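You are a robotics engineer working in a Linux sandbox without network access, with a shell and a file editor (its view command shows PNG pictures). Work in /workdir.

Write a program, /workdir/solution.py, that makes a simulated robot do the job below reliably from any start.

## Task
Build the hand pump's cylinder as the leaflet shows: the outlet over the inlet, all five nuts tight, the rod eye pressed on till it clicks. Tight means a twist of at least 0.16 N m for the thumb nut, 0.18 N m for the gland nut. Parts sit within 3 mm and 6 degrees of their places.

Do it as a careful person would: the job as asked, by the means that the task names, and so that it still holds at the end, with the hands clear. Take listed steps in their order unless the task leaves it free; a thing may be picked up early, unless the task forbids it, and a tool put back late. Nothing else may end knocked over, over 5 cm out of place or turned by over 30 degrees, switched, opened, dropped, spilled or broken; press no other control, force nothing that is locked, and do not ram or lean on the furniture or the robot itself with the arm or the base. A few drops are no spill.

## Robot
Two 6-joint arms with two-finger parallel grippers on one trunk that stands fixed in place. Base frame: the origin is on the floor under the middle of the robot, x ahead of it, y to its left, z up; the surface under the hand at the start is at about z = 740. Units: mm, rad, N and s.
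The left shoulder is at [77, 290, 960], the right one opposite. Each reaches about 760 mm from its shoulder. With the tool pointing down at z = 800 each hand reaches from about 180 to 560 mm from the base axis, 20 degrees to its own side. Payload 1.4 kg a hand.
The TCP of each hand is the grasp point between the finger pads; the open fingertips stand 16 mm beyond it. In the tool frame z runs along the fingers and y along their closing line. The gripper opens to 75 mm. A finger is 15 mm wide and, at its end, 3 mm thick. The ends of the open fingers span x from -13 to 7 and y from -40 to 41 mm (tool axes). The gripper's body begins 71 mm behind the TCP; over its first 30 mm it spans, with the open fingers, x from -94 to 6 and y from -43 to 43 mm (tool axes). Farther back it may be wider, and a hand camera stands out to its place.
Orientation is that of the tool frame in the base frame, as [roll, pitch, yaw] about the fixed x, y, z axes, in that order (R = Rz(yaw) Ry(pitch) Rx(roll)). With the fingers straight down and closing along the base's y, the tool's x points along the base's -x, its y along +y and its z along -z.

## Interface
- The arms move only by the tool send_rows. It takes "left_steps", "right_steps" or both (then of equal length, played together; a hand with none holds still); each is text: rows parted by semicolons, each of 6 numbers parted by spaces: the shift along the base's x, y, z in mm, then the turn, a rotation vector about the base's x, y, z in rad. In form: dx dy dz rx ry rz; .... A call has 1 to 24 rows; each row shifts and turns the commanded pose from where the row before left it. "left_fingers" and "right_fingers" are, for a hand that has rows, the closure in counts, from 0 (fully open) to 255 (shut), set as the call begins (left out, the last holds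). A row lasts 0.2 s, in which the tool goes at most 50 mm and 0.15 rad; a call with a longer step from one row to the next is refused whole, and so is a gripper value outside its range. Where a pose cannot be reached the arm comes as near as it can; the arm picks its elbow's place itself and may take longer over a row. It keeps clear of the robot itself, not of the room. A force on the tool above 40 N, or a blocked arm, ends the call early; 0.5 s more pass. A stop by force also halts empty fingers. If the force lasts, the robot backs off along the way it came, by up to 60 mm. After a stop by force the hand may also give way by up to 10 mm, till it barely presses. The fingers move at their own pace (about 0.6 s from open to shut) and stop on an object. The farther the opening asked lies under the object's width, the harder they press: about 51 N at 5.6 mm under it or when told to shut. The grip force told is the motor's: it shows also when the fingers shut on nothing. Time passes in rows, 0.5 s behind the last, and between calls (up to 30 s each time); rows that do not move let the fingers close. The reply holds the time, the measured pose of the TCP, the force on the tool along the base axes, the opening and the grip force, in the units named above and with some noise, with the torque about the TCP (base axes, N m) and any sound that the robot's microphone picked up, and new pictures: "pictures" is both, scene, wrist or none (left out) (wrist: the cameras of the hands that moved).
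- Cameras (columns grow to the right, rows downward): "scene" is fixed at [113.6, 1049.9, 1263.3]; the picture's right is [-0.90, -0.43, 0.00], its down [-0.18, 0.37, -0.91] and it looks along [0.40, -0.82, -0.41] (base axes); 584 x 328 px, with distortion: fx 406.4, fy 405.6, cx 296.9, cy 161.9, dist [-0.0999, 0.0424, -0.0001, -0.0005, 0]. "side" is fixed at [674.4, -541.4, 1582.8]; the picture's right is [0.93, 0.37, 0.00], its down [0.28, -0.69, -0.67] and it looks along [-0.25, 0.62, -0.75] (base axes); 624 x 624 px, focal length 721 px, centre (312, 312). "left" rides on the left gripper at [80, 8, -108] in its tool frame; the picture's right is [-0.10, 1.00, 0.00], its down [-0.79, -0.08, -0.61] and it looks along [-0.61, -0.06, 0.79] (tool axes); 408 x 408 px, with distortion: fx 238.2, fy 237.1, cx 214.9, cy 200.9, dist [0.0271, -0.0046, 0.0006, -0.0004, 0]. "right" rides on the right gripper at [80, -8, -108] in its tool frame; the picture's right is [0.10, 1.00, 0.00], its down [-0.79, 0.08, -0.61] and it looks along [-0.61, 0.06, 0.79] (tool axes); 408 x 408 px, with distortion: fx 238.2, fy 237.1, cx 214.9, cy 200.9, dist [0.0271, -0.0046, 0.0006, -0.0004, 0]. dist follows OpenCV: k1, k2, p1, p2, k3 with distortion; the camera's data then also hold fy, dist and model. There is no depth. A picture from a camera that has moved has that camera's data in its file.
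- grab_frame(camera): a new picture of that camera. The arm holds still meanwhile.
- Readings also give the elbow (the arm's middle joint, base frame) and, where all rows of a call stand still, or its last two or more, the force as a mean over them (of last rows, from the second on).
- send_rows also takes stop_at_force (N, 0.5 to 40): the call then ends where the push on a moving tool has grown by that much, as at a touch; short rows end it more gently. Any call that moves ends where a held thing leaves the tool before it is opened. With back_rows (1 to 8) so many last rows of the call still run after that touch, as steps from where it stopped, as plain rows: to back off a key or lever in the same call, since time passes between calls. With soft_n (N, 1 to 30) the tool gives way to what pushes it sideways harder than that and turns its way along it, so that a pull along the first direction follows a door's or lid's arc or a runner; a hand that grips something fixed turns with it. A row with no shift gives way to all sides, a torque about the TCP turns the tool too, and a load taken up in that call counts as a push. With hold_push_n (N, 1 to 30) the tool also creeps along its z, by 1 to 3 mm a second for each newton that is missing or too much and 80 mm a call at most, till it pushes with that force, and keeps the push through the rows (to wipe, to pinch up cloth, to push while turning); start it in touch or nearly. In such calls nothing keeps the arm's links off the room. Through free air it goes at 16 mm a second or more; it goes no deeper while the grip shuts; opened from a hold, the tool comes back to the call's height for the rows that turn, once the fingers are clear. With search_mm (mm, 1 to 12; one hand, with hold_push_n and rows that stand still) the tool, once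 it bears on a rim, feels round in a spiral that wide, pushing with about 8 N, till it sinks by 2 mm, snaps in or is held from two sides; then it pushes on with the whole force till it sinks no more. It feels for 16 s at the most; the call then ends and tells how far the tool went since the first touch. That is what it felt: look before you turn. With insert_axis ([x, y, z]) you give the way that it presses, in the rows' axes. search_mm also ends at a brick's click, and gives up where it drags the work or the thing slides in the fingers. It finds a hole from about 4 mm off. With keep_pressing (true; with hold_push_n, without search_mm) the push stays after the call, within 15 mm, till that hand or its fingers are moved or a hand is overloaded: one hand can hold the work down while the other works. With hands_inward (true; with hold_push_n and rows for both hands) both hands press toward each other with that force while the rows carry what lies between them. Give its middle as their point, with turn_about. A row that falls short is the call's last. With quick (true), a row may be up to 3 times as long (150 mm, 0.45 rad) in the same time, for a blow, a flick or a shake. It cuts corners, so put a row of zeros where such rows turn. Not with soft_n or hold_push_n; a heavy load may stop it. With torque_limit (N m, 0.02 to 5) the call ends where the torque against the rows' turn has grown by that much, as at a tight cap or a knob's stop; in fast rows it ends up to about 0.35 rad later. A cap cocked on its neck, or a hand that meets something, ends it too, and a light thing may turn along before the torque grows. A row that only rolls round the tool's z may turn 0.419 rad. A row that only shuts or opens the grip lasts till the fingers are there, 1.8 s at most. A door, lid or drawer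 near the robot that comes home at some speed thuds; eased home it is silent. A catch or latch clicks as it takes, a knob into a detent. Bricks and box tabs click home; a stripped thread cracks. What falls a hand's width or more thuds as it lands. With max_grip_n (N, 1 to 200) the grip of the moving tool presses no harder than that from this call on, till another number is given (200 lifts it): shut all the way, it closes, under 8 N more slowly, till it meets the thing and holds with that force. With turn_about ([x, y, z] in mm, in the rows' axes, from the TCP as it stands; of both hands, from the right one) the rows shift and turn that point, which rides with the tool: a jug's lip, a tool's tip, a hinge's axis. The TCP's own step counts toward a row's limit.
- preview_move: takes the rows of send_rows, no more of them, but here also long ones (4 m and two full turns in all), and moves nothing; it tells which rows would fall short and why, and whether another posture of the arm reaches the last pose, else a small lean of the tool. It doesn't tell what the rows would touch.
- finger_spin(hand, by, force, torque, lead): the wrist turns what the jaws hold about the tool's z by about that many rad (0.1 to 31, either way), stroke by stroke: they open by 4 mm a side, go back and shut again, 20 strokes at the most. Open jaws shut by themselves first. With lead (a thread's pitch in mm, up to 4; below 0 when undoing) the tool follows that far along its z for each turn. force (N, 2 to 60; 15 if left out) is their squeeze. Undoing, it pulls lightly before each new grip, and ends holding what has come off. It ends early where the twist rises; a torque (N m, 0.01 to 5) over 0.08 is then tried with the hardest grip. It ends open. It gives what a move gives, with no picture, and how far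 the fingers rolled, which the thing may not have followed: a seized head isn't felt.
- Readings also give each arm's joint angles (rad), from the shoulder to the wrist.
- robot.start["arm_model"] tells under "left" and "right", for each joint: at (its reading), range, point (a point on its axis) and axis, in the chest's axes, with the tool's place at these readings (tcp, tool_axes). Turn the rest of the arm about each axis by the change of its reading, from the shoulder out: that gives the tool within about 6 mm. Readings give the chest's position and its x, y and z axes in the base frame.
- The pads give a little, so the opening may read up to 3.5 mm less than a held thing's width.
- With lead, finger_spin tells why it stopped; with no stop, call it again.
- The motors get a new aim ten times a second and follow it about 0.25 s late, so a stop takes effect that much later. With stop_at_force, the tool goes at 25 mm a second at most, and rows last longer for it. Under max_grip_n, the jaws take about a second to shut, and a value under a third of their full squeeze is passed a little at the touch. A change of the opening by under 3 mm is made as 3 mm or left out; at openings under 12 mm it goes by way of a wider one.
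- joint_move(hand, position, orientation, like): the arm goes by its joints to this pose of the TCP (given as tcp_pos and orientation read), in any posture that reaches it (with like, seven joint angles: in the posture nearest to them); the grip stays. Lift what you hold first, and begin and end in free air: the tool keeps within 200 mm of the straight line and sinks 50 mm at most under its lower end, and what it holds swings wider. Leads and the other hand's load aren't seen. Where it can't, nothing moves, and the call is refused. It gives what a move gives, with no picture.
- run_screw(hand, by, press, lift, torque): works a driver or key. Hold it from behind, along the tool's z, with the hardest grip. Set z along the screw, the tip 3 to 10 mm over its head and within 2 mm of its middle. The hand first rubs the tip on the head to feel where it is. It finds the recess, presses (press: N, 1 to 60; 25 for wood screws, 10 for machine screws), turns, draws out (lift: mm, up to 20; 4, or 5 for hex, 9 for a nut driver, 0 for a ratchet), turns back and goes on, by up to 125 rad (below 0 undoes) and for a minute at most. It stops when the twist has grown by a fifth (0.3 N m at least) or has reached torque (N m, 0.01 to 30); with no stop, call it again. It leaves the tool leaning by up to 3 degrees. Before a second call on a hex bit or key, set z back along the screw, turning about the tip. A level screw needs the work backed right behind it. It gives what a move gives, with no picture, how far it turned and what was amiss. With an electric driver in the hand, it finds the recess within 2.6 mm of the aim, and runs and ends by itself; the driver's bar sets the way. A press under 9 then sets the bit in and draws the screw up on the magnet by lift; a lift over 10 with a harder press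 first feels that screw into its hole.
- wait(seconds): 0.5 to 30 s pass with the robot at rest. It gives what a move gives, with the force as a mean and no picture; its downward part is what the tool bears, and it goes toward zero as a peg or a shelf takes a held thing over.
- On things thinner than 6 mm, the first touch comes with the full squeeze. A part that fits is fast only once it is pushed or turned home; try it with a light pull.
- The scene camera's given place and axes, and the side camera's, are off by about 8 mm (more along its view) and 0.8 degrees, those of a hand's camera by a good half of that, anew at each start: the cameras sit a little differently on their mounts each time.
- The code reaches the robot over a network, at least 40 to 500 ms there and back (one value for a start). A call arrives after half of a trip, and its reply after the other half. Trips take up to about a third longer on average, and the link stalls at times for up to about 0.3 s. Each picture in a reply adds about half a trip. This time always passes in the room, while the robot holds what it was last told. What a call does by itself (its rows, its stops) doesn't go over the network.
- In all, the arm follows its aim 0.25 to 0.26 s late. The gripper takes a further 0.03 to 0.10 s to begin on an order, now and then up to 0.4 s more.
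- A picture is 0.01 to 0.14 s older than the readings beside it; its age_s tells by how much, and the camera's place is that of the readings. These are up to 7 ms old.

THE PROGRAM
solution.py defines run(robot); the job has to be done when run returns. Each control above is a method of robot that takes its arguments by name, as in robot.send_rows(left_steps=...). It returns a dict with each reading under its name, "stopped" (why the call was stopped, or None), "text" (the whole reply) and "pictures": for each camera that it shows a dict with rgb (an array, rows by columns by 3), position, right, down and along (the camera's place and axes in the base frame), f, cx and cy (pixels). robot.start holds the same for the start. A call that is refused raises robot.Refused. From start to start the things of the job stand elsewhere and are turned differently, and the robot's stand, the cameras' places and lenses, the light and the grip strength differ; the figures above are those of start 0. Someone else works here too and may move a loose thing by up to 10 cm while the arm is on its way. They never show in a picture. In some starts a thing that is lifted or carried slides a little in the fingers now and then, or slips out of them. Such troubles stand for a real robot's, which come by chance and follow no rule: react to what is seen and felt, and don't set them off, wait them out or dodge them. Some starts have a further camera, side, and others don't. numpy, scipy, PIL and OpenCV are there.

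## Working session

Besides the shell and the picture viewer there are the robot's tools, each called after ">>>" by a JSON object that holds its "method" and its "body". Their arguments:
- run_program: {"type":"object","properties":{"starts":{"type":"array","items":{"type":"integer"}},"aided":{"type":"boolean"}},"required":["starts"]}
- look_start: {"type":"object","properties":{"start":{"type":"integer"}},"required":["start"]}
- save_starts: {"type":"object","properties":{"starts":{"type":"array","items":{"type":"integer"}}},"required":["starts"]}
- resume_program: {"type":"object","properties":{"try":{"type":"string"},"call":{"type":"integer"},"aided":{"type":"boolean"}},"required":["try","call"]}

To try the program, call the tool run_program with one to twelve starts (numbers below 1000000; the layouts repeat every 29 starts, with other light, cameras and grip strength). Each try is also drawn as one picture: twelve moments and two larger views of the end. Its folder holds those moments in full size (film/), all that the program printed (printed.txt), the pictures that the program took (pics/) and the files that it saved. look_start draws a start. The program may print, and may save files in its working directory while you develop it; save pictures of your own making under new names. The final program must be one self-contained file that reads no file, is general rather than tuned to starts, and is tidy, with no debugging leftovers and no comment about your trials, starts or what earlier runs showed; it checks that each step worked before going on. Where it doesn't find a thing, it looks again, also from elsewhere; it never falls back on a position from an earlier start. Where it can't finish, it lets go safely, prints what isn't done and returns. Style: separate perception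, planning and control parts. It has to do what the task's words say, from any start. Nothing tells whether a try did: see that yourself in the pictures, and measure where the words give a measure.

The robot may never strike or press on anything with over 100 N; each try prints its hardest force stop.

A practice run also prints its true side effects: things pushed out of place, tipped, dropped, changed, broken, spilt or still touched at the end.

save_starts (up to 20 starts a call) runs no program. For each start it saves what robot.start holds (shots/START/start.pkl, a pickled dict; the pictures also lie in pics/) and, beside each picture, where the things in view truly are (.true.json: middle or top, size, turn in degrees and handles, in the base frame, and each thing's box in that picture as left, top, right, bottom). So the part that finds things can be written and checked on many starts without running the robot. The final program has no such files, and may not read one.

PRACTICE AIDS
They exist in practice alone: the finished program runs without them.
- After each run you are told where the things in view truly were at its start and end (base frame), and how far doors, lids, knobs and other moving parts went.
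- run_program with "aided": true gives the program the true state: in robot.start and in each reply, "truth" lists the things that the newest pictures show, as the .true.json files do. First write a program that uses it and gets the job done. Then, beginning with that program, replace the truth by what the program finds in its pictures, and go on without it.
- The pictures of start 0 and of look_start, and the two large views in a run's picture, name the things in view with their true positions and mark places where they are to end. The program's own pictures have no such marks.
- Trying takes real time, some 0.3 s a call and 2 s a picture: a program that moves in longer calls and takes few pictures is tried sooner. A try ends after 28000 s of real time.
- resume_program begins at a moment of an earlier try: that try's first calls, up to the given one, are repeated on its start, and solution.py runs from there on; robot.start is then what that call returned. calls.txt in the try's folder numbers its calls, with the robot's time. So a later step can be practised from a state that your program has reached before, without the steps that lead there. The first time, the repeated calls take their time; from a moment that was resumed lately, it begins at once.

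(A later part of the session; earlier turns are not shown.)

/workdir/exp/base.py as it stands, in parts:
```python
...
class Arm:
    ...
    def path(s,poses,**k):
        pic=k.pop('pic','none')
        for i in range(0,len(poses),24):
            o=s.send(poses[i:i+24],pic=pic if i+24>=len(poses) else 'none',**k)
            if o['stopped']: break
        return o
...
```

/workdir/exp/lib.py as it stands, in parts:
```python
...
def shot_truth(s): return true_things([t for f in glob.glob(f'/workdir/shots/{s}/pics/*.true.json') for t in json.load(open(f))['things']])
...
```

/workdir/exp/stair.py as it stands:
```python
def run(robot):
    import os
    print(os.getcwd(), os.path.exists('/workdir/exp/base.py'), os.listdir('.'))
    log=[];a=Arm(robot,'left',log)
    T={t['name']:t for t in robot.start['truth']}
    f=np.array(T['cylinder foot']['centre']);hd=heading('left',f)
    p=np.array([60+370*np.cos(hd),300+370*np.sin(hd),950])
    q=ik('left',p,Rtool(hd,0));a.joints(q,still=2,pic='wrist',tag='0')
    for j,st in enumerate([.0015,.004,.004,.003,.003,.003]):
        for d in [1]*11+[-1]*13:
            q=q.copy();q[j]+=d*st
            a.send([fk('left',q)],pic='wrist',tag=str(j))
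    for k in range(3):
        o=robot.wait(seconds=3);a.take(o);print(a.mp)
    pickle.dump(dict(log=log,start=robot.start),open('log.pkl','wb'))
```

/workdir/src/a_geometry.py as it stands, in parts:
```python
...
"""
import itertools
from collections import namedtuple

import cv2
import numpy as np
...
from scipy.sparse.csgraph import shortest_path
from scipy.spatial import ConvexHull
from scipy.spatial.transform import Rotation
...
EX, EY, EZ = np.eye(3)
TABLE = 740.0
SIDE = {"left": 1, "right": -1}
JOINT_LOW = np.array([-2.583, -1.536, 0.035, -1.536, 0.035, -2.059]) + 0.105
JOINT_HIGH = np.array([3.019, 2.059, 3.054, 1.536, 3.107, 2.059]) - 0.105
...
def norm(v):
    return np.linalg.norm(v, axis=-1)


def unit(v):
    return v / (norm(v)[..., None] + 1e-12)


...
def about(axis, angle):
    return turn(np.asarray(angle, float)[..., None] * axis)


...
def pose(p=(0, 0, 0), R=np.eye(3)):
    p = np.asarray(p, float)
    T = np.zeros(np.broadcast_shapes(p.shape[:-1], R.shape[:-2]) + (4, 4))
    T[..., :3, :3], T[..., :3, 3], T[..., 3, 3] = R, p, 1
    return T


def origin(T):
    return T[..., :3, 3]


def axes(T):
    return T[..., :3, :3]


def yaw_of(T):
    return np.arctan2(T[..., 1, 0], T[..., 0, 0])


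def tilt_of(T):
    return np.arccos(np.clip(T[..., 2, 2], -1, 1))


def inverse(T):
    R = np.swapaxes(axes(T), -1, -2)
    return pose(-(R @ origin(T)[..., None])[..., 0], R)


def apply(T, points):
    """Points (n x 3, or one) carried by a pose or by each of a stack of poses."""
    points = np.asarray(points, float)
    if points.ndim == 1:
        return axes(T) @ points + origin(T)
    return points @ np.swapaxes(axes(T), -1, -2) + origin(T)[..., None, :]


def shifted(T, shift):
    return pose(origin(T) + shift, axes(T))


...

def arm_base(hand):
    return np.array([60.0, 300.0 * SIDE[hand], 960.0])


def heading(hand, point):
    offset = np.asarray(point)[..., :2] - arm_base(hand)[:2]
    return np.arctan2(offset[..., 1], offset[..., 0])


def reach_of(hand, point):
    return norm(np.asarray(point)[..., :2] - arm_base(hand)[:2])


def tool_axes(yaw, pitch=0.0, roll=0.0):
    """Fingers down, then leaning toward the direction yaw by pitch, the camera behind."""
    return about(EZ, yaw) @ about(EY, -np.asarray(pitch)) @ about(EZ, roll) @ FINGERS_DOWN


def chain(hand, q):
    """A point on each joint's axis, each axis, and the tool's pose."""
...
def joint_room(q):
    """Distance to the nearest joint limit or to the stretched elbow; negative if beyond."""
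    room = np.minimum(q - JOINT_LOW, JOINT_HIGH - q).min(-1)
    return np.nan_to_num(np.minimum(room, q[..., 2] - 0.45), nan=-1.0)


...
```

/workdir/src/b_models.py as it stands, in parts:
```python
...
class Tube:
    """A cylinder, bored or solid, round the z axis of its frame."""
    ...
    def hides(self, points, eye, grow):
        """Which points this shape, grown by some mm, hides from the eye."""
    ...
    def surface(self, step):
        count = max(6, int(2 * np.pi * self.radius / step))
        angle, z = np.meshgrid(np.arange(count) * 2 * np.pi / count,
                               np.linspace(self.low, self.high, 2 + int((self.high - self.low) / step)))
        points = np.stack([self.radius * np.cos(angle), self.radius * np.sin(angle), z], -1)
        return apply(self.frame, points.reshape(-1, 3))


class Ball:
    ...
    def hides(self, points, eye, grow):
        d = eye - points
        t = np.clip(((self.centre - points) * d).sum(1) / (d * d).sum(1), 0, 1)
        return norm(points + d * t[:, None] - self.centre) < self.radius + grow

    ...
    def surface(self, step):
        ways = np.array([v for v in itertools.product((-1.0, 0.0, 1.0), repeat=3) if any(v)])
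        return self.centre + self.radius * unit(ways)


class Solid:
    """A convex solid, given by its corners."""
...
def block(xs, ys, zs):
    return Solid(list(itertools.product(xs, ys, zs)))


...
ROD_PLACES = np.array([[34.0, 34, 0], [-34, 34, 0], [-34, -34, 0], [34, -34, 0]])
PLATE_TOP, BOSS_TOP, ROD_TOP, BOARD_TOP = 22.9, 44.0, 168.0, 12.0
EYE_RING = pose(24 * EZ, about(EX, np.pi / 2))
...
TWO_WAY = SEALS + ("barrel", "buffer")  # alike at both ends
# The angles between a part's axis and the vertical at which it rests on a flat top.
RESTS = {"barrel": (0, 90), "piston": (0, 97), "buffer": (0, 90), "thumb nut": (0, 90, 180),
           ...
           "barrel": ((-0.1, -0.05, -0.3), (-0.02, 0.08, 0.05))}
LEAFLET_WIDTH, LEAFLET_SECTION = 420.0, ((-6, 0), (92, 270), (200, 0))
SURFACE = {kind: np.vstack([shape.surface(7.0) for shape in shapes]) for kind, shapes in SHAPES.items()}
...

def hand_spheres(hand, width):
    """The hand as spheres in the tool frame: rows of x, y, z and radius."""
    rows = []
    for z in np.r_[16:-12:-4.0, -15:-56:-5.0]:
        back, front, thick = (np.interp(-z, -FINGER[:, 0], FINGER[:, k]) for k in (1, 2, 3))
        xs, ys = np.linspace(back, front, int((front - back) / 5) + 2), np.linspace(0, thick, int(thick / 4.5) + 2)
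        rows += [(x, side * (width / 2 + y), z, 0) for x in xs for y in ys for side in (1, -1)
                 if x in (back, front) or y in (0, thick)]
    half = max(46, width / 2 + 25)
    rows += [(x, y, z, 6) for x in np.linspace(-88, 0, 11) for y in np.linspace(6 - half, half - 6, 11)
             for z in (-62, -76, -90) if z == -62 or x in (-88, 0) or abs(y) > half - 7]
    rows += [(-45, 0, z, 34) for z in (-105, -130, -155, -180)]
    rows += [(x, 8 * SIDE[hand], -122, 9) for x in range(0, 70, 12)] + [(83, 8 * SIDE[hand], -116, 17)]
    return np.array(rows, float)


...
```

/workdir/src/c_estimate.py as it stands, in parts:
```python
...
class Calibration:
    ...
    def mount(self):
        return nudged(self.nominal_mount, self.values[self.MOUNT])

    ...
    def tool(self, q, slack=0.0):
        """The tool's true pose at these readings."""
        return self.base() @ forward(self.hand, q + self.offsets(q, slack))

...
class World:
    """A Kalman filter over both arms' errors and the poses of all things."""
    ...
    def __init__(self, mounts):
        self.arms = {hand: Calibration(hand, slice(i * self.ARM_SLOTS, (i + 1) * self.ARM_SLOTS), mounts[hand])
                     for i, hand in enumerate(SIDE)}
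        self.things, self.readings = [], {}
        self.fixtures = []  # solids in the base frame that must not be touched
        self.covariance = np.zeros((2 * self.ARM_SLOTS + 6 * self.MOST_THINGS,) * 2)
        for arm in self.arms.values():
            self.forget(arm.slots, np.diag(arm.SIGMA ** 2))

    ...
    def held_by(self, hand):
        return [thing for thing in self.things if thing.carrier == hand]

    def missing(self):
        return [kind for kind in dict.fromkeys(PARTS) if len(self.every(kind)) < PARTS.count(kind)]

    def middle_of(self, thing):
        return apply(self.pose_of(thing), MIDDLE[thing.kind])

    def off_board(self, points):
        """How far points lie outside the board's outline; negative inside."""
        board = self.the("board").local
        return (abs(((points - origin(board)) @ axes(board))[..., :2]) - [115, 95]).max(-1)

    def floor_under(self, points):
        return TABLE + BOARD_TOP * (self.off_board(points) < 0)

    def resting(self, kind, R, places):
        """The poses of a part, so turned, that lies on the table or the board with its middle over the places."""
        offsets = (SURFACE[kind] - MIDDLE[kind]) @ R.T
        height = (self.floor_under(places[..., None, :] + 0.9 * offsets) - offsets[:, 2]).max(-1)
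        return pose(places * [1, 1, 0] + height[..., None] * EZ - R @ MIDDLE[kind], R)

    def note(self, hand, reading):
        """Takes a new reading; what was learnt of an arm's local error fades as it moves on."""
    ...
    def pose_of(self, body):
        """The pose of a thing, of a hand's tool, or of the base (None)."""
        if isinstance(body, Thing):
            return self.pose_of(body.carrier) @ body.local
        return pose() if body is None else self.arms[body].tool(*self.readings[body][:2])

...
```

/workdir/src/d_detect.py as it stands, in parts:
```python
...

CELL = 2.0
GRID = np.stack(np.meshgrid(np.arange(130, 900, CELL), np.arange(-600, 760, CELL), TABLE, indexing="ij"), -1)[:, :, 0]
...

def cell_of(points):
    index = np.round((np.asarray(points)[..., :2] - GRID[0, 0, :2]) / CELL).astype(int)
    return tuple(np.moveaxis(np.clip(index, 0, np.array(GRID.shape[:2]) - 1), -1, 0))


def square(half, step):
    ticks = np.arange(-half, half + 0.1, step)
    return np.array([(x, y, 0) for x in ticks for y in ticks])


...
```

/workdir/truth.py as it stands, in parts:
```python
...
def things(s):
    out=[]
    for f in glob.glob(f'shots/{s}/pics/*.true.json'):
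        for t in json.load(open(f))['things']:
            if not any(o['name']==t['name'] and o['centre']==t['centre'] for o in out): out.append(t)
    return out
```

View /workdir/v/a.png

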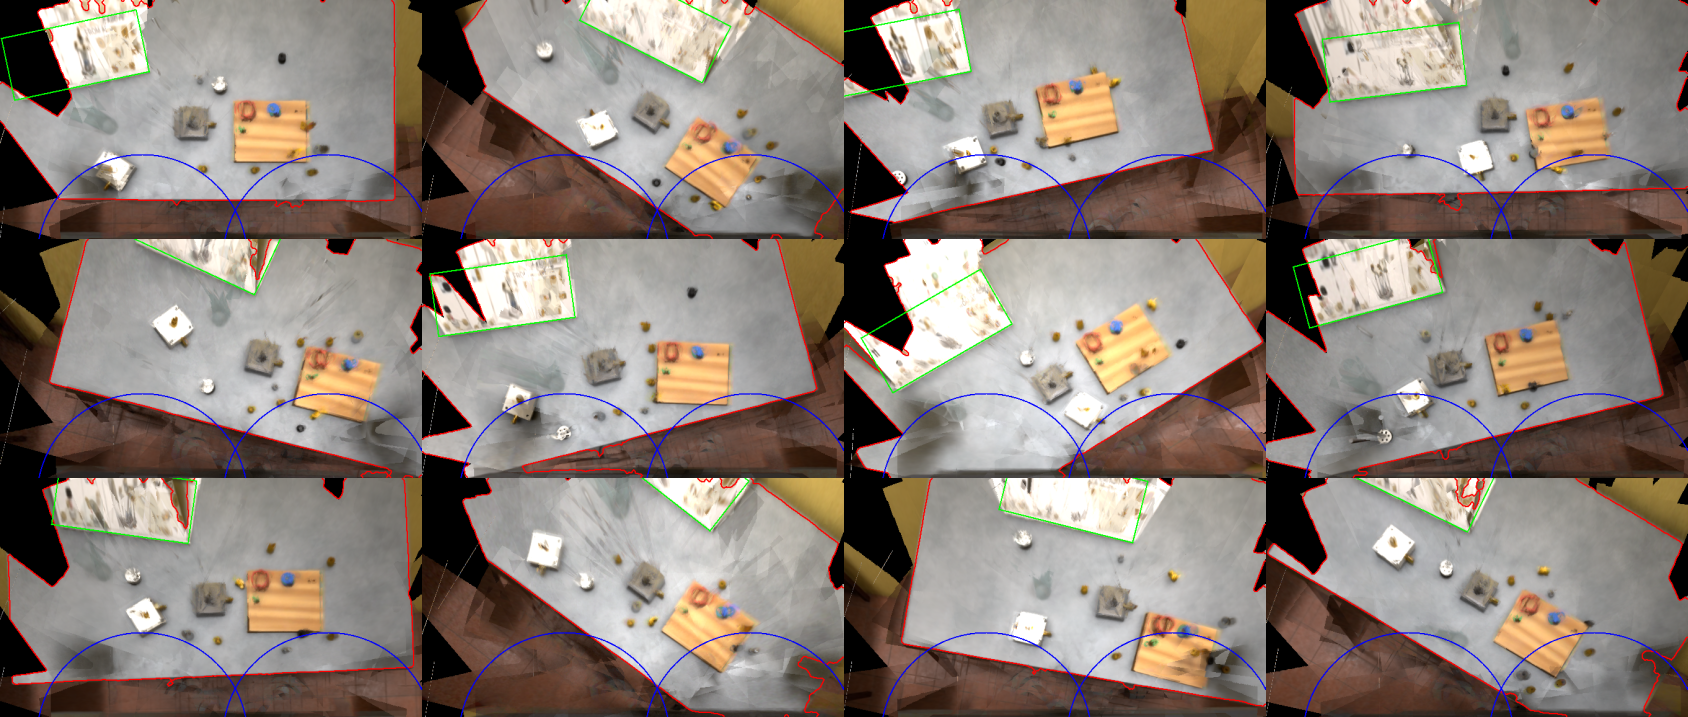

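```bash
cd /workdir && mkdir -p old && cp -r src old/src_a && cat > src/e_plan.py <<'EOF'


# ======================================================================================
# Planning: clearance, paths, viewpoints, grasps and the moves of parts
# ======================================================================================

MAIN = "left"  # the hand that builds; the other one hands parts on by way of the table

# How a part is taken: the point between the pads (y > 0: by its wall), its width there,
# how far the fingertips go past that point, and the squeeze. The foot is taken by a rod.
Grip = namedtuple("Grip", "point width depth squeeze")
GRIPS = {
    "foot": Grip((0, 0, 150), 5.6, 9, 60),
    "ball": Grip((0, 0, 9.3), 19, 4.5, 25),
    "barrel seal": Grip((0, 25.7, 2), 5.4, 3.0, 15),
    "barrel": Grip((0, 0, 108), 54, 7, 45),
    "piston": Grip((0, 0, 135), 10, 10, 50),
    "disc": Grip((0, 0, 2), 38, 3.0, 12),
    "head": Grip((0, 0, 28.5), 20, 8, 60),
    "thumb nut": Grip((0, 0, 9.5), 22, 5.5, 35),
    "gland seal": Grip((0, 0, 2.5), 20, 2.5, 12),
    "gland nut": Grip((0, 0, 10), 29, 6.5, 35),
    "buffer": Grip((0, 0, 5.5), 24, 3.5, 18),
    "eye": Grip((0, 0, 9), 18, 6, 50),
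}
AZIMUTHS = np.radians(np.arange(-180, 180, 10.0))
SLANTS = np.radians([0, 10, -10, 20, -20, 30, -30, 38, 45, 50, 57, -57, 70, -70, 80, 90, -90, 110, -110, 135])
STAND = [block((-200, 170), (-440, 440), (0, 862)), block((-200, 95), (-150, 150), (0, 955))] + [
    Tube(74, -200, 40, frame=pose(arm_base(hand))) for hand in SIDE]
JOINT_MARGIN = 0.035  # kept from the limits, for the commands that lead the joints
TRAVEL_MARGIN, HOVER, LANE, MOVE_PRICE = 12.0, 32.0, 76.0, 1.5

# A pose for a part, reached from so far above; slant prices the fingers' angle to the part's axis.
Goal = namedtuple("Goal", "pose rise price slant", defaults=(HOVER, 0.0, 0.0))
Holds = namedtuple("Holds", "cost tools opening")  # each by slant and azimuth
Grasp = namedtuple("Grasp", "hand start hold opening rise")  # the part's pose: start as it lies, hold in the tool


class Mishap(Exception):
    """A step cannot be planned or did not work."""


def link_spheres(hand, q):
    """Spheres along the arm's links, for each row of joint angles."""
    points = chain(hand, q)[0]
    t = np.linspace(0, 1, 6)[:, None]
    centres = np.concatenate([points[..., a, None, :] * (1 - t) + points[..., a + 1, None, :] * t
                              for a in (2, 3)], -2)
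    return centres, np.full(centres.shape[-2], 45.0)


def sweep(a, b):
    """About how far the hand goes between two sets of joint angles."""
    return abs(b - a) @ [500, 450, 400, 250, 220, 70]


def lane_distance(points, start, ends):
    """How near level points come to the lines from a start to each of the ends."""
    way, offsets = (ends - start)[..., None, :2], (points - start)[:, :2]
    length = norm(way) + 1e-6
    gone = np.clip((offsets * way).sum(-1) / length, np.minimum(25, length), length)
    return norm(offsets - way * (gone / length)[..., None])


class Paths:
    """Where an arm can be, and how it gets there. Like all planning it moves nothing."""

    def __init__(self, world):
        self.world, self.random = world, np.random.default_rng(1)

    def joints(self, hand, T):
        return self.world.arms[hand].joints(T)

    def obstacle_distance(self, points, skip):
        distance = np.min([points[:, 2] - TABLE] + [solid.distance(points) for solid in self.world.fixtures], 0)
        x, y, z = points.T.copy()
        for thing in self.world.things:
            if thing not in skip and thing.carrier not in skip:
                T = self.world.pose_of(thing)
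                extent = apply(T, thing.surface)
                low, high = extent.min(0) - 60, extent.max(0) + [60, 60, 25 + 35 * (extent[:, 2].max() > TABLE + 60)]
                near = np.flatnonzero((z < high[2]) & (x > low[0]) & (x < high[0]) & (y > low[1]) & (y < high[1]))
                if len(near):
                    local = apply(inverse(T), points[near])
                    distance[near] = np.min([distance[near]] + [s.distance(local) for s in thing.shapes], 0)
        return distance

    def robot_distance(self, hand, centres, radii):
        """The least distance of spheres from the trunk and from the other arm, less a safety gap."""
        parts = link_spheres(OTHER[hand], self.world.readings[OTHER[hand]].joints)[0]
        palm = apply(self.world.pose_of(OTHER[hand]), [[0, 0, -10], [-44, 0, -70], [40, 0, -115], [-44, 0, -140]])
        gaps = norm(centres[..., None, :] - np.vstack([parts, palm])).min(-1) - 85
        trunk = np.min([part.distance(centres.reshape(-1, 3)) for part in STAND], 0).reshape(gaps.shape)
        return (np.minimum(gaps, trunk) - radii).min(-1)

    def clearance(self, hand, q, width, skip=(), carried=None):
        """For each row of joint angles, how far hand, arm and carried points stay from all else.

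        The fingertips may come close to what lies under them.
        """
        q = np.atleast_2d(q)
        if len(q) > 100:
            return np.concatenate([self.clearance(hand, half, width, skip, carried) for half in np.array_split(q, 2)])
        if not len(q):
            return np.zeros(0)
        spheres, tools = hand_spheres(hand, round(width)), self.world.arms[hand].tool(q)
        skip = list(skip) + self.world.held_by(hand)
        if carried is not None:
            spheres = np.vstack([spheres, np.c_[carried, np.zeros(len(carried))]])
        links, link_radii = link_spheres(hand, q)
        centres = np.concatenate([apply(tools, spheres[:, :3]), links], 1)
        radii = np.r_[spheres[:, 3], link_radii]
        gaps = self.obstacle_distance(centres.reshape(-1, 3), skip).reshape(len(q), -1) - radii
        tips = np.flatnonzero(spheres[:, 2] > 5)
        raised = self.obstacle_distance(centres[:, tips].reshape(-1, 3) + 9 * EZ, skip).reshape(len(q), -1)
        gaps[:, tips] = np.where(gaps[:, tips] > 0.2, raised, gaps[:, tips] - 0.2)
        coarse = np.r_[0, np.flatnonzero(radii > 15), np.flatnonzero(radii == 6)[::5]]
        return np.minimum(gaps.min(1), self.robot_distance(hand, centres[:, coarse], radii[coarse]))

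    def route(self, hand, start, goal, width, lowest=TABLE):
        """Joint angles to pass through from start to goal, clear of everything; loads stay over the table."""
        held, model = self.world.held_by(hand), self.world.arms[hand]
        carried = apply(held[0].local, held[0].surface) if held else None
        ends = np.minimum(self.clearance(hand, [start, goal], width, carried=carried) - 1, TRAVEL_MARGIN)
        lowest = min(lowest, model.tool(np.array([start, goal]))[:, 2, 3].min()) - 8

        def is_clear(a, b):
            q = a + np.linspace(0, 1, 2 + int(sweep(a, b) / 18))[:, None] * (b - a)
            needed = np.minimum(np.minimum(ends[0] + 0.05 * sweep(start, q), ends[1] + 0.05 * sweep(goal, q)),
                                TRAVEL_MARGIN)
            return (model.tool(q)[:, 2, 3] > lowest).all() and (
                self.clearance(hand, q, width, carried=carried) >= needed).all()

        nodes, known = np.array([start, goal]), {}
        for scatter in (0.0, 0.12, 0.25, 0.4, 0.6):
            if scatter:
                t = self.random.choice([0, 0, 0.3, 0.5, 0.7, 1, 1], (80, 1))
                new = start + t * (goal - start) + scatter * self.random.normal([0, -0.8, 0, 0, 0, 0], 0.7, (80, 6))
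                new = np.vstack([self.joints(hand, shifted(model.tool(nodes[:2]), 250 * scatter * EZ)), new])
                new = new[joint_room(new) > JOINT_MARGIN]
                if held and scatter < 0.5:
                    new = new[self.world.room_at(origin(model.tool(new))) > 30]
                nodes = np.vstack([nodes, new[self.clearance(hand, new, width, carried=carried) > 16][:20]])
            lengths = sweep(nodes[:, None], nodes[None]) + 40
            for _ in range(70):
                for (i, j), clear in known.items():
                    lengths[i, j] = lengths[j, i] = lengths[i, j] if clear else np.inf
                before = shortest_path(lengths, indices=1, return_predecessors=True)[1]
                if before[0] < 0:
                    break
                order = [0]
                while order[-1] != 1:
                    order.append(before[order[-1]])
                for leg in zip(order, order[1:]):
                    if leg not in known:
                        known[leg] = is_clear(*nodes[list(leg)])
                    if not known[leg]:
                        break
                else:
                    return nodes[order]
        raise Mishap(f"no clear path for the {hand} arm")

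    def viewpoint(self, point, eyes, hands, lowest, slope=0.6, distance=200.0):
        """The hand and joint angles for a look at a point: at about this slope, and not from where the eyes were."""
        turns = np.array(list(itertools.product(np.arange(-1.6, 1.7, 0.4), np.arange(-0.6, 1.0, 0.2), (-0.4, 0, 0.4))))
        spots = np.array([[30, 0, 60], [20, 0, 100], [5, 0, 140], [-50, 0, 130], [-20, 0, 200], [-90, 0, 200],
                          [-60, 0, 280], [-170, 0, 260]], float)  # where the point lies in the tool frame
        options = []
        for hand in hands:
            yaw = heading(hand, point)
            R = about(about(EZ, yaw) @ EX, turns[:, 2]) @ tool_axes(yaw, turns[:, 1], turns[:, 0])
            tools = (pose(point, R)[:, None] @ pose(-spots)).reshape(-1, 4, 4)
            q, rays = self.joints(hand, tools), origin(tools @ self.world.arms[hand].mount()) - point
            cost = (abs(norm(rays) - distance) / 70 + 2.5 * abs(np.arccos(unit(rays)[:, 2]) - slope)
                    + sweep(self.world.readings[hand].joints, q) / 700
                    + sum(3 * np.exp(-(norm(unit(rays) - unit(eye - point)) / 0.45) ** 2) for eye in eyes))
            able = (joint_room(q) > JOINT_MARGIN) & (tools[:, 2, 3] > lowest) & (rays[:, 2] + point[2] > lowest)
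            options += [(cost[i], hand, q[i], point + rays[i]) for i in np.flatnonzero(able)]
        hidden = []
        for _, hand, q, eye in sorted(options, key=lambda option: option[0])[:400]:
            if self.clearance(hand, q, 75)[0] > 20:
                if not self.world.screened(point, eye):
                    return hand, q
                hidden.append((hand, q))
        if hidden:
            return hidden[0]
        raise Mishap("no place to look from")


class Planner(Paths):
    """Which part goes where next, and how it is held."""

    def __init__(self, world):
        super().__init__(world)
        self.site = None  # where the foot is still to go

    def columns(self, hand, tools, rise):
        """The joint angles on the way straight down to each tool pose, and the cost of these postures."""
        q = self.joints(hand, shifted(tools[..., None, :, :], np.array([0, 0.15, 0.45, 1])[:, None] * rise * EZ))
        room = joint_room(q).min(-1)
        cost = 3 * np.exp(-abs(room) / 0.06) + 0.6 * abs(q[..., 0, 4] - np.pi / 2) + 0.2 * abs(q[..., 0, 5])
        return q, np.where(room > JOINT_MARGIN, cost, np.inf)

    def crowding(self, hand, q, width, skip):
        """The cost of how near each such way down comes to other things."""
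        gap = self.clearance(hand, q[:, 0], width, skip)
        for level in range(1, q.shape[1]):
            gap[gap > 1.5] = np.minimum(gap[gap > 1.5], self.clearance(hand, q[gap > 1.5, level], width, skip))
        return np.where(gap > 1.5, 6 * np.exp(-abs(gap) / 3.5), np.inf)

    def holds(self, hand, kind, goal, skip):
        """The ways to hold a part that is at a goal. Of a round part only the best at each slant is sought."""
        grip, T = GRIPS[kind], goal.pose
        level = np.arctan2(T[2, 1], T[2, 0]) if abs(T[2, 2]) < 0.99 else 0.0
        azimuth, slant = np.meshgrid(AZIMUTHS + level, SLANTS)
        R, points = axes(T) @ tool_axes(azimuth, slant), apply(T, about(EZ, azimuth) @ np.array(grip.point, float))
        down = np.maximum(-R[..., 2, 2], 0.01)
        along = -0.5 - np.clip(R[..., 2, 0] / 0.5, -1, 1) * (4 if grip.depth < 4 else 1.5)
        corner = np.minimum(*((x - along) * R[..., 2, 0] for x in FINGER[0, 1:3]))
        floor = T[2, 3] + 18.8 if kind == "head" else self.world.floor_under(points)
        depth = np.minimum(grip.depth, (points[..., 2] + corner - floor - 0.8) / down)
        tools = pose(points, R) @ pose(np.stack([-along, 0 * along, depth - 16], -1))
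        q, posture = self.columns(hand, tools, goal.rise)
        posture += 0.8 * (1 - down) + 3 * abs(R[..., 2, 1]) + goal.slant * slant ** 2
        lowest = (apply(tools, [[83, 0, -116], [-88, 0, -55], [-58, 0, -40]])[..., 2] - [22, 3, 2]).min(-1)
        pending = np.isfinite(posture) & (down > 0.1) & (abs(R[..., 2, 1]) < 0.36) & (depth > 0) & (lowest > TABLE)
        cost, opening, batch = np.full(posture.shape, np.inf), np.zeros(posture.shape), 1
        while pending.any():
            now = pending & (np.argsort(np.argsort(np.where(pending, posture, np.inf))) < batch)
            pending &= ~now
            for spare, price in ((14, 0.0), (7, 0.7)):
                now &= cost > posture + price
                new = posture[now] + price + self.crowding(hand, q[now], grip.width + spare, skip)
                opening[now] = np.where(new < cost[now], grip.width + spare, opening[now])
                cost[now] = np.minimum(new, cost[now])
            if kind not in KEYED:
                pending &= posture < cost.min(1, keepdims=True) - 0.5
            batch *= 4
        return Holds(cost, tools, opening)

    def resting_goal(self, kind, T, price=0.0):
        """A pose on the table, reached from above the part's top."""
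        top = apply(T, SURFACE[kind])[:, 2].max() - apply(T, GRIPS[kind].point)[2]
        return Goal(T, max(HOVER, top + GRIPS[kind].depth + 14), price)

    def free_places(self, thing, hand, radius, count):
        """Places for a part, clear of all else and of the foot's way, that suit this hand and the main one."""
        world, places = self.world, GRID[::6, ::6].reshape(-1, 3)
        others = np.vstack([apply(world.pose_of(other), other.surface) for other in world.things
                            if other is not thing and other.kind != "board"] + [world.rack()]
                           + [solid.surface(10.0) for solid in world.fixtures])
        foot = origin(world.the("foot").local)
        pump = foot if self.site is None else self.site
        gap = np.min([KDTree(others[:, :2]).query(places[:, :2])[0], abs(world.off_board(places)) + 8,
                      world.room_at(places) - 20, lane_distance(places, foot, pump) - LANE], 0) - radius
        tall = KDTree(np.vstack([others[others[:, 2] > TABLE + 60], pump + ROD_PLACES])[:, :2]).query(places[:, :2])[0]
        shadow = lane_distance(pump[None], arm_base(MAIN), places)[:, 0]
        cost = (sum(((reach_of(name, places) - 390) / 90) ** 2 for name in {hand, MAIN})
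                + 3 * np.exp(-abs(gap) / 20) + 10 * np.exp(-tall / 45) + 6 * np.exp(-shadow / 50)
                + 2 * np.exp((250 - places[:, 0]) / 30) + norm(places - world.middle_of(thing)) / 500)
        cost[gap < 15], found = np.inf, []
        while len(found) < count and np.isfinite(cost.min()):
            found.append(places[cost.argmin()])
            cost[norm(places - found[-1]) < 55] = np.inf
        return found

    def stopovers(self, thing, hands, tilt):
        """Goals on the table for a part with its axis at this angle, in degrees, to the vertical."""
        kind, lying = thing.kind, 0 < tilt < 180
        turns = np.arange(0, 360, 45 if lying else 90 if kind in KEYED else 360)
        radius = norm((SURFACE[kind] - MIDDLE[kind]) * [1, 1, lying]).max()
        places = [place for hand in hands for place in self.free_places(thing, hand, radius, 2 if len(turns) > 1 else 4)]
        return [self.resting_goal(kind, self.world.resting(kind, R, place), tilt / 30) for place in places
                for R in about(EZ, np.radians(turns)) @ about(EY, np.radians(tilt))]

    def next_move(self, thing, goals=(), skip=()):
        """The first move on the cheapest way to the goals, or, without goals, out of the way.

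        Gives the grasp, and the stopover on the table if the part cannot go there at once.
        """
        kind, T, skip = thing.kind, self.world.pose_of(thing), [thing, *skip]
        flipped = T @ pose(2 * MIDDLE[kind], about(EX, np.pi))
        starts = [self.resting_goal(kind, S) for S in [T] + [flipped] * int(kind in TWO_WAY and tilt_of(T) > 0.5)]
        nodes, holds, costs = [], [], []

        def include(new, hands):
            for node in new:
                nodes.append(node)
                holds.append({hand: self.holds(hand, kind, node, skip) for hand in hands})
                cost = np.array([holds[-1][hand].cost if hand in hands else holds[-1][MAIN].cost + np.inf for hand in SIDE])
                costs.append(cost if kind in KEYED else cost.min((1, 2) if kind == "ball" else 2, keepdims=True))

        include(starts, SIDE)
        include(goals, [MAIN])
        takers = [hand for hand in SIDE if any(np.isfinite(found[hand].cost).any() for found in holds[:len(starts)])]
        best, fixed = (np.inf,), len(nodes)
        for stage, tilt in enumerate((None,) + RESTS.get(kind, (0,)) if takers else ()):
            if tilt is not None:
                include(self.stopovers(thing, takers, tilt), {MAIN, *takers})
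            flat = np.array(costs).reshape(len(nodes), -1)
            legs = np.array([(row + flat).min(1) for row in flat]) + MOVE_PRICE * (2 if kind == "ball" else 1)
            to_go = np.array([node.price + (0 if goals else found[MAIN].cost.min()) for node, found in zip(nodes, holds)])
            to_go[:len(starts)] = to_go[fixed if goals else len(nodes):] = np.inf
            for _ in range(3 if goals else 0):
                to_go[fixed:] = np.minimum(to_go, (legs + to_go).min(1))[fixed:]
            total = (legs + to_go)[:len(starts)]
            best = total.min(), *np.unravel_index(total.argmin(), total.shape)
            if best[0] < 4.5 + 7 * stage:
                break
        if not np.isfinite(best[0]):
            raise Mishap(f"no way to move the {kind}")
        _, start, end = best
        both = np.array([holds[start][hand].cost for hand in SIDE]) + costs[end]
        side, *way = np.unravel_index(both.argmin(), both.shape)
        hand, way = list(SIDE)[side], tuple(way)
        found, S = holds[start][hand], starts[start].pose
        self.dbg = best[0], np.degrees(SLANTS[way[0]]), found.cost[way]
        grasp = Grasp(hand, S, inverse(found.tools[way]) @ S, found.opening[way], starts[start].rise)
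        return grasp, nodes[end] if end >= fixed else None

    def placing(self, hand, thing, goals):
        """The best of the goals for a part as it is held now, turned about the vertical as suits the arm."""
        best = np.inf, None
        for goal in goals:
            spins = np.zeros(1) if thing.kind in KEYED or 0.5 < tilt_of(goal.pose) < 2.6 else AZIMUTHS
            rolls = np.zeros(1) if thing.kind in KEYED or len(spins) > 1 else AZIMUTHS
            poses = pose(origin(goal.pose), about(EZ, spins) @ axes(goal.pose) @ about(EZ, rolls))
            q, cost = self.columns(hand, shifted(poses @ inverse(thing.local), 3 * EZ), goal.rise - 3)
            able = np.isfinite(cost)
            cost[able] += goal.price + self.crowding(hand, q[able], GRIPS[thing.kind].width + 7, [thing])
            if cost.min() < best[0]:
                best = cost.min(), goal._replace(pose=poses[cost.argmin()])
        if best[1] is None:
            raise Mishap(f"the {thing.kind} cannot be placed as it is held")
        return best[1]

    def taking_cost(self, thing, skip=()):
        goal = self.resting_goal(thing.kind, self.world.pose_of(thing))
        return min(self.holds(hand, thing.kind, goal, [thing, *skip]).cost.min() for hand in SIDE)

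    def site_cost(self, places):
        """How ill a place suits the building: it must be on the table, and the arm must reach high over it."""
        r, room = reach_of(MAIN, places), self.world.room_at(places)
        cost = (((r - 315) / 30) ** 4 + (np.maximum(85 - room, 0) / 16) ** 2 + 3 * np.exp((250 - places[..., 0]) / 15)
                + 3 * np.maximum(-0.45 - heading(MAIN, places), 0))
        return np.where((room > 38) & (r < 385), cost, np.inf)

    def choose_site(self):
        """Sets where the foot is to go, if anywhere; gives the parts in its way, the easiest first."""
        world, start = self.world, origin(self.world.the("foot").local)
        places = GRID[::3, ::3].reshape(-1, 3)
        places = places[self.site_cost(places) < 40]
        lanes = start + np.linspace(0.3, 1, 8)[:, None, None] * (places - start)
        places = places[(world.off_board(lanes) > LANE).all(0)]
        cost, blocked, prices = self.site_cost(places) + norm(places - start) / 100 + 4, {}, {}
        for solid in world.fixtures:
            cost[solid.distance(places) < 150] = np.inf
        for thing in world.loose():
            points = apply(thing.local, thing.surface)
            shadow = places + 45 * unit((places - arm_base(MAIN)) * [1, 1, 0])
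            blocked[thing] = ((lane_distance(points, start, places).min(1) < LANE)
                              | (norm((shadow - world.middle_of(thing))[:, :2]) < 105))
            if blocked[thing].any():
                prices[thing] = min(self.taking_cost(thing), 25) + (4 if thing.kind in LARGE else 2.5)
                cost += prices[thing] * blocked[thing]
        if not len(places) or cost.min() >= self.site_cost(start):
            self.site = None
            return []
        self.site = places[cost.argmin()]
        return sorted((thing for thing in blocked if blocked[thing][cost.argmin()]), key=prices.get)

    def towing_grasp(self):
        """The grasp of a leading rod by which the foot is drawn to its site."""
        foot, best = self.world.the("foot"), (np.inf, None)
        way = (self.site - origin(foot.local)) * [1, 1, 0]
        for place in ROD_PLACES:
            trailing = 1 - unit(axes(foot.local) @ place) @ unit(way)
            if trailing < 0.9:
                rod = foot.local @ pose(place)
                here = self.holds(MAIN, "foot", Goal(rod, 42.0, slant=1.5), [])
                cost = here.cost + self.holds(MAIN, "foot", Goal(shifted(rod, way), 42.0), [foot]).cost + 6 * trailing
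                at = np.unravel_index(cost.argmin(), cost.shape)
                if cost[at] < best[0]:
                    self.dbg = cost[at], np.degrees(SLANTS[at[0]]), trailing
                    best = cost[at], Grasp(MAIN, foot.local, inverse(here.tools[at]) @ foot.local, here.opening[at], 42.0)
        if best[1] is None:
            raise Mishap("no way to move the foot")
        return best[1]

    def seat_goals(self, kind, place):
        """Where a part may be let go in the pump; one that is dropped in goes as low as the rods allow."""
        seat, foot = SEATS[kind], self.world.the("foot").local
        heights = seat.release + (np.arange(0, 40, 5) if kind in DROPPED else np.zeros(1))
        return [Goal(foot @ pose(place + z * EZ), seat.above - z, (z - seat.release) / 12, seat.slant) for z in heights]
EOF
python3 - <<'EOF'
import re
def sub(f,a,b):
    s=open(f).read();assert s.count(a)==1,(f,a,s.count(a));open(f,'w').write(s.replace(a,b))
open('/workdir/exp/ed.py','w').write('''def sub(f,a,b):
    import glob
    f=f if '/' in f else glob.glob(f'/workdir/src/{f}_*.py')[0]
    s=open(f).read();assert s.count(a)==1,(f,a,s.count(a));open(f,'w').write(s.replace(a,b))
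def swap(f,start,end,new):
    """replace from the line that holds start up to (not including) the text end"""
    import glob
    f=f if '/' in f else glob.glob(f'/workdir/src/{f}_*.py')[0]
    s=open(f).read();assert s.count(start)==1,(f,start,s.count(start));i=s.index(start);j=s.index(end,i+1) if end else len(s);open(f,'w').write(s[:i]+new+s[j:])
''')
import sys;sys.path.insert(0,'/workdir/exp')
from ed import *
sub('a','import itertools\nfrom collections import namedtuple\n','import itertools\nfrom collections import namedtuple\nfrom functools import lru_cache\n')
sub('a','import ConvexHull','import ConvexHull, KDTree')
sub('a','SIDE = {"left": 1, "right": -1}\n','SIDE, OTHER = {"left": 1, "right": -1}, {"left": "right", "right": "left"}\n')
sub('a','def arm_base(hand):','''def cell_of(points):
    """The cells of the table's grid under these points."""
    index = np.round((np.asarray(points)[..., :2] - GRID[0, 0, :2]) / CELL).astype(int)
    return tuple(np.moveaxis(np.clip(index, 0, np.array(GRID.shape[:2]) - 1), -1, 0))


def arm_base(hand):''')
sub('a','TABLE = 740.0\n','''TABLE, CELL = 740.0, 2.0
GRID = np.stack(np.meshgrid(np.arange(130, 900, CELL), np.arange(-600, 760, CELL), TABLE, indexing="ij"), -1)[:, :, 0]
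''')
swap('d','CELL = 2.0','Guess =','')
swap('d','def cell_of','def square','')
sub('b','def hand_spheres','@lru_cache(maxsize=None)\ndef hand_spheres')
sub('b','# The angles between a part\'s axis','''KEYED, DROPPED = ("foot", "head"), ("ball", "barrel seal")  # not round; out of the hand's reach between the rods
# The angles between a part's axis''')
sub('b','LEAFLET_WIDTH, LEAFLET','''# The heights of a part's underside over the foot's: where it is clear above the pump, where it meets an
# opening or a rod's end, where it is let go and where it then rests. Then the hardest push that it gets,
# and the price of holding it at a slant.
Seat = namedtuple("Seat", "above entries release rest push slant")
SEATS = {
    "ball": Seat(185, (), 92, 25, 0, 10),
    "barrel seal": Seat(185, (), 100, 42, 0, 8),
    "barrel": Seat(185, (), 27, 27, 28, 2),
    "piston": Seat(185, (142,), 44, 44, 20, 2),
    "disc": Seat(222, (PISTON_TOP,), 185, 60, 6, 5),
    "head": Seat(222, (PISTON_TOP, ROD_TOP - 5), 137, 137, 20, 4),
    "thumb nut": Seat(184, (ROD_TOP,), 162, 162, 3, 5),
    "gland seal": Seat(222, (PISTON_TOP,), 176, 175, 22, 6),
    "gland nut": Seat(222, (193,), 169, 169, 16, 5),
    "buffer": Seat(222, (PISTON_TOP,), 182, 182, 25, 6),
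    "eye": Seat(222, (PISTON_TOP,), 193, 193, 32, 8),
}
LEAFLET_WIDTH, LEAFLET''')
sub('b','PLATE_TOP, BOSS_TOP, ROD_TOP, BOARD_TOP = 22.9, 44.0, 168.0, 12.0','PLATE_TOP, BOSS_TOP, ROD_TOP, PISTON_TOP, BOARD_TOP = 22.9, 44.0, 168.0, 206.5, 12.0')
sub('c','''        self.fixtures = []  # solids in the base frame that must not be touched
''','''        self.fixtures = []  # solids in the base frame that must not be touched
        self.table_room = np.zeros(GRID.shape[:2])  # each cell's distance from the table's edge
        self.pegs = []  # the places of the seals' rests on the board
''')
sub('c','''    def missing(self):''','''    def loose(self):
        """The parts that lie about and are still to be built in."""
        return [thing for thing in self.held_by(None) if thing.kind not in ("board", "foot")]

    def missing(self):''')
sub('c','''    def floor_under(self, points):''','''    def room_at(self, points):
        return self.table_room[cell_of(points)]

    def rack(self):
        """Points that cover the rests of the seals on the board."""
        return np.vstack([np.zeros((0, 3))] + self.pegs)

    def screened(self, point, eye):
        """Whether something that is not at a point hides it from an eye."""
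        start = point + 30 * unit(eye - point)
        for thing in self.things:
            into = inverse(self.pose_of(thing))
            if any(shape.hides(apply(into, start[None]), apply(into, eye), 4.0)[0] for shape in thing.shapes):
                return True
        return False

    def floor_under(self, points):''')
EOF
python3 - <<'EOF'
import sys;sys.path.insert(0,'/workdir/exp')
from lib import *
for s in range(0,29,3):
    T=shot_truth(s);B=[P for k,P,t in T if k=='board'][0]
    print(s,np.degrees(yaw_of(B)).round(),[(k,apply(inverse(B),origin(P)).round()[:2].tolist()) for k,P,t in sorted(T,key=lambda x:x[0]) if k in SEALS],[(k,t['tilt'],t['yaw']) for k,P,t in T if t['tilt']>5 and k!='ball'])
EOF
```

```text
0 -90.0 [('barrel seal', [-70.0, 59.0]), ('disc', [15.0, 60.0]), ('gland seal', [-85.0, -1.0])] [('eye', 90, 140.0)]
3 -81.0 [('barrel seal', [-70.0, 58.0]), ('disc', [14.0, 59.0]), ('gland seal', [-85.0, -2.0])] [('eye', 90, -12.0)]
6 -88.0 [('barrel seal', [-70.0, 57.0]), ('disc', [15.0, 60.0]), ('gland seal', [-85.0, -2.0])] [('eye', 90, 178.0)]
9 -75.0 [('barrel seal', [-70.0, 58.0]), ('disc', [15.0, 60.0]), ('gland seal', [-85.0, -2.0])] [('eye', 90, -81.0)]
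12 -76.0 [('barrel seal', [-70.0, 59.0]), ('disc', [15.0, 60.0]), ('gland seal', [-86.0, -1.0])] [('thumb nut', 43, 129.0), ('eye', 90, -58.0)]
15 -125.0 [('barrel seal', [-70.0, 58.0]), ('disc', [15.0, 61.0]), ('gland seal', [-84.0, -2.0])] [('eye', 90, -52.0)]
18 -121.0 [('barrel seal', [-69.0, 57.0]), ('disc', [15.0, 60.0]), ('gland seal', [-85.0, -3.0])] [('buffer', 48, -158.0), ('eye', 90, -109.0)]
21 -43.0 [('barrel seal', [-70.0, 58.0]), ('disc', [16.0, 60.0]), ('gland seal', [-85.0, -3.0])] [('eye', 90, -121.0)]
24 -105.0 [('barrel seal', [-70.0, 58.0]), ('disc', [15.0, 60.0]), ('gland seal', [-85.0, -2.0])] [('eye', 90, -68.0)]
27 -96.0 [('barrel seal', [-69.0, 58.0]), ('disc', [16.0, 60.0]), ('gland seal', [-85.0, -1.0])] [('eye', 90, -6.0)]
```

```bash
cd /workdir && cat > exp/p1.py <<'EOF'
"""planning-only run through a layout"""
from lib import *
def build(s):
    W=World(MOUNTS);TT=shot_truth(s)
    for k,T,t in sorted(TT,key=lambda x:x[0]!='board'):
        if t['tilt']>5 and k!='ball':
            R=about(EZ,np.radians(t['yaw']))@about(EX if k=='eye' else EY,np.radians(t['tilt']));T=W.resting(k,R,np.array(t['centre']))
        th=W.add(k,T,1,.01)
        if k in SEALS: W.pegs.append(apply(T,1.5*th.surface))
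    F=W.the('foot').local;n=F[:3,1]
    edge=min(origin(F)@n-245,min(W.middle_of(t)@n for t in W.loose())-35)
    W.table_room=np.maximum(GRID@n-edge,0)
    W.fixtures=[Solid([apply(F,[y,300+x,z]) for x,z in LEAFLET_SECTION for y in(-550,-100)])]
    for h in SIDE: W.note(h,Reading(parked(W,h),np.zeros(6),75))
    return W
def parked(W,h): return W.arms[h].joints(pose(arm_base(h)+about(EZ,.35*SIDE[h])@[200,0,10],tool_axes(.35*SIDE[h])))
SH=lambda k:''.join(w[:2] for w in k.split()) if k!='ball' else 'o'
def one(s):
    W=build(s);P=Planner(W);out=[];t0=time.time();nm=[0]
    def goto(h,T,w,check=True):
        o=OTHER[h];q=P.joints(h,T)
        if norm(W.readings[o].joints-parked(W,o))>.01: P.route(o,W.readings[o].joints,parked(W,o),40);W.note(o,Reading(parked(W,o),np.zeros(6),75))
        if check: P.route(h,W.readings[h].joints,q,w)
        W.note(h,Reading(q,np.zeros(6),w))
    def move(th,goals=()):
        g,stop=P.next_move(th,goals);nm[0]+=1
        out.append(f'{g.hand[0].upper()}{P.dbg[1]:.0f}'+(f'({P.dbg[2]:.0f})' if P.dbg[2]>3 else ''))
        tool=shifted(g.start@inverse(g.hold),g.rise*EZ);goto(g.hand,tool,g.opening);W.place(th,g.hold,1,.01,carrier=g.hand)
        G=P.placing(g.hand,th,[stop] if stop else goals) if th.kind!='ball' else (stop or goals[2])
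        if th.kind=='ball':
            H=P.holds(g.hand,'ball',G,[th]);th.local=inverse(H.tools[np.unravel_index(H.cost.argmin(),H.cost.shape)])@G.pose
        goto(g.hand,shifted(G.pose@inverse(th.local),G.rise*EZ),GRIPS[th.kind].width)
        if stop: W.place(th,G.pose,1,.01);return False
        T=inverse(W.the('foot').local)@G.pose
        if th.kind=='barrel seal': out.append(f'z{T[2,3]:.0f}')
        T[2,3]=SEATS[th.kind].rest;W.place(th,T,1,.01,carrier=W.the('foot'));return True
    try:
        bl=P.choose_site();foot=W.the('foot')
        if P.site is not None:
            out.append(f'site r{reach_of(MAIN,P.site):.0f} h{heading(MAIN,P.site):.1f} room{W.room_at(P.site):.0f} d{norm(P.site-origin(foot.local)):.0f} aside:')
            for th in bl: out.append(' '+SH(th.kind)+':');move(th)
            g=P.towing_grasp();out.append(f' tow{P.dbg[1]:.0f}/{P.dbg[2]:.1f}');foot.local=pose(P.site,axes(foot.local));P.site=None
        out.append(' |');n=0
        for k in ['ball','barrel seal','barrel','piston','disc','head']+4*['thumb nut']+['gland seal','gland nut','buffer','eye']:
            c=[t for t in W.loose() if t.kind==k]
            if not c: out.append(f' ({k} unseen)');continue
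            place=ROD_PLACES[n] if k=='thumb nut' else np.zeros(3);n+=k=='thumb nut';out.append(' '+SH(k)+':')
            try:
                for i in range(6):
                    if move(c[0],P.seat_goals(k,place)): break
                else: raise Mishap('loop')
            except Mishap as e: out.append(f' !!{e} r={min(reach_of(h,origin(W.pose_of(c[0]))) for h in SIDE):.0f}!!');W.things.remove(c[0])
    except Mishap as e: out.append(f' !!{e}!!')
    print(s,''.join(out),f'n={nm[0]} {time.time()-t0:.0f}s',flush=True)
if __name__=='__main__':
    import multiprocessing as mp
    mp.Pool(2).map(one,[int(a) for a in sys.argv[1:]] or range(29),1)
EOF
export OMP_NUM_THREADS=1 OPENBLAS_NUM_THREADS=1; time python3 exp/p1.py 0 1
```

```text
0 site r325 h-0.3 room121 d143 aside: tow10/0.0 | o:L38 base:R20 !!no way to move the barrel seal r=418!! ba:L20 pi:L45 di:L38 he:L-10 thnu:L10 thnu:L30 thnu:R0 !!no way to move the thumb nut r=381!! thnu: !!no way to move the thumb nut r=358!! glse:L-30 glnu:R0R10 !!no way to move the gland nut r=372!! bu: !!no way to move the buffer r=663!! ey: !!no way to move the eye r=349!! n=12 44s
1 site r351 h-0.6 room52 d194 aside: he:L0 tow20/0.2 | o:L45 base:R0 !!no way to move the barrel seal r=361!! ba:L38L20 pi:L50 di:L38 he:L10 thnu:R0 !!no way to move the thumb nut r=361!! thnu: !!no way to move the thumb nut r=371!! thnu: !!no way to move the thumb nut r=467!! thnu: !!no way to move the thumb nut r=270!! glse: !!no way to move the gland seal r=410!! glnu: !!no way to move the gland nut r=403!! bu: !!no way to move the buffer r=390!! ey: !!no way to move the eye r=229!! n=9 56s
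real	0m56.354s
user	1m38.625s
sys	0m0.854s
```

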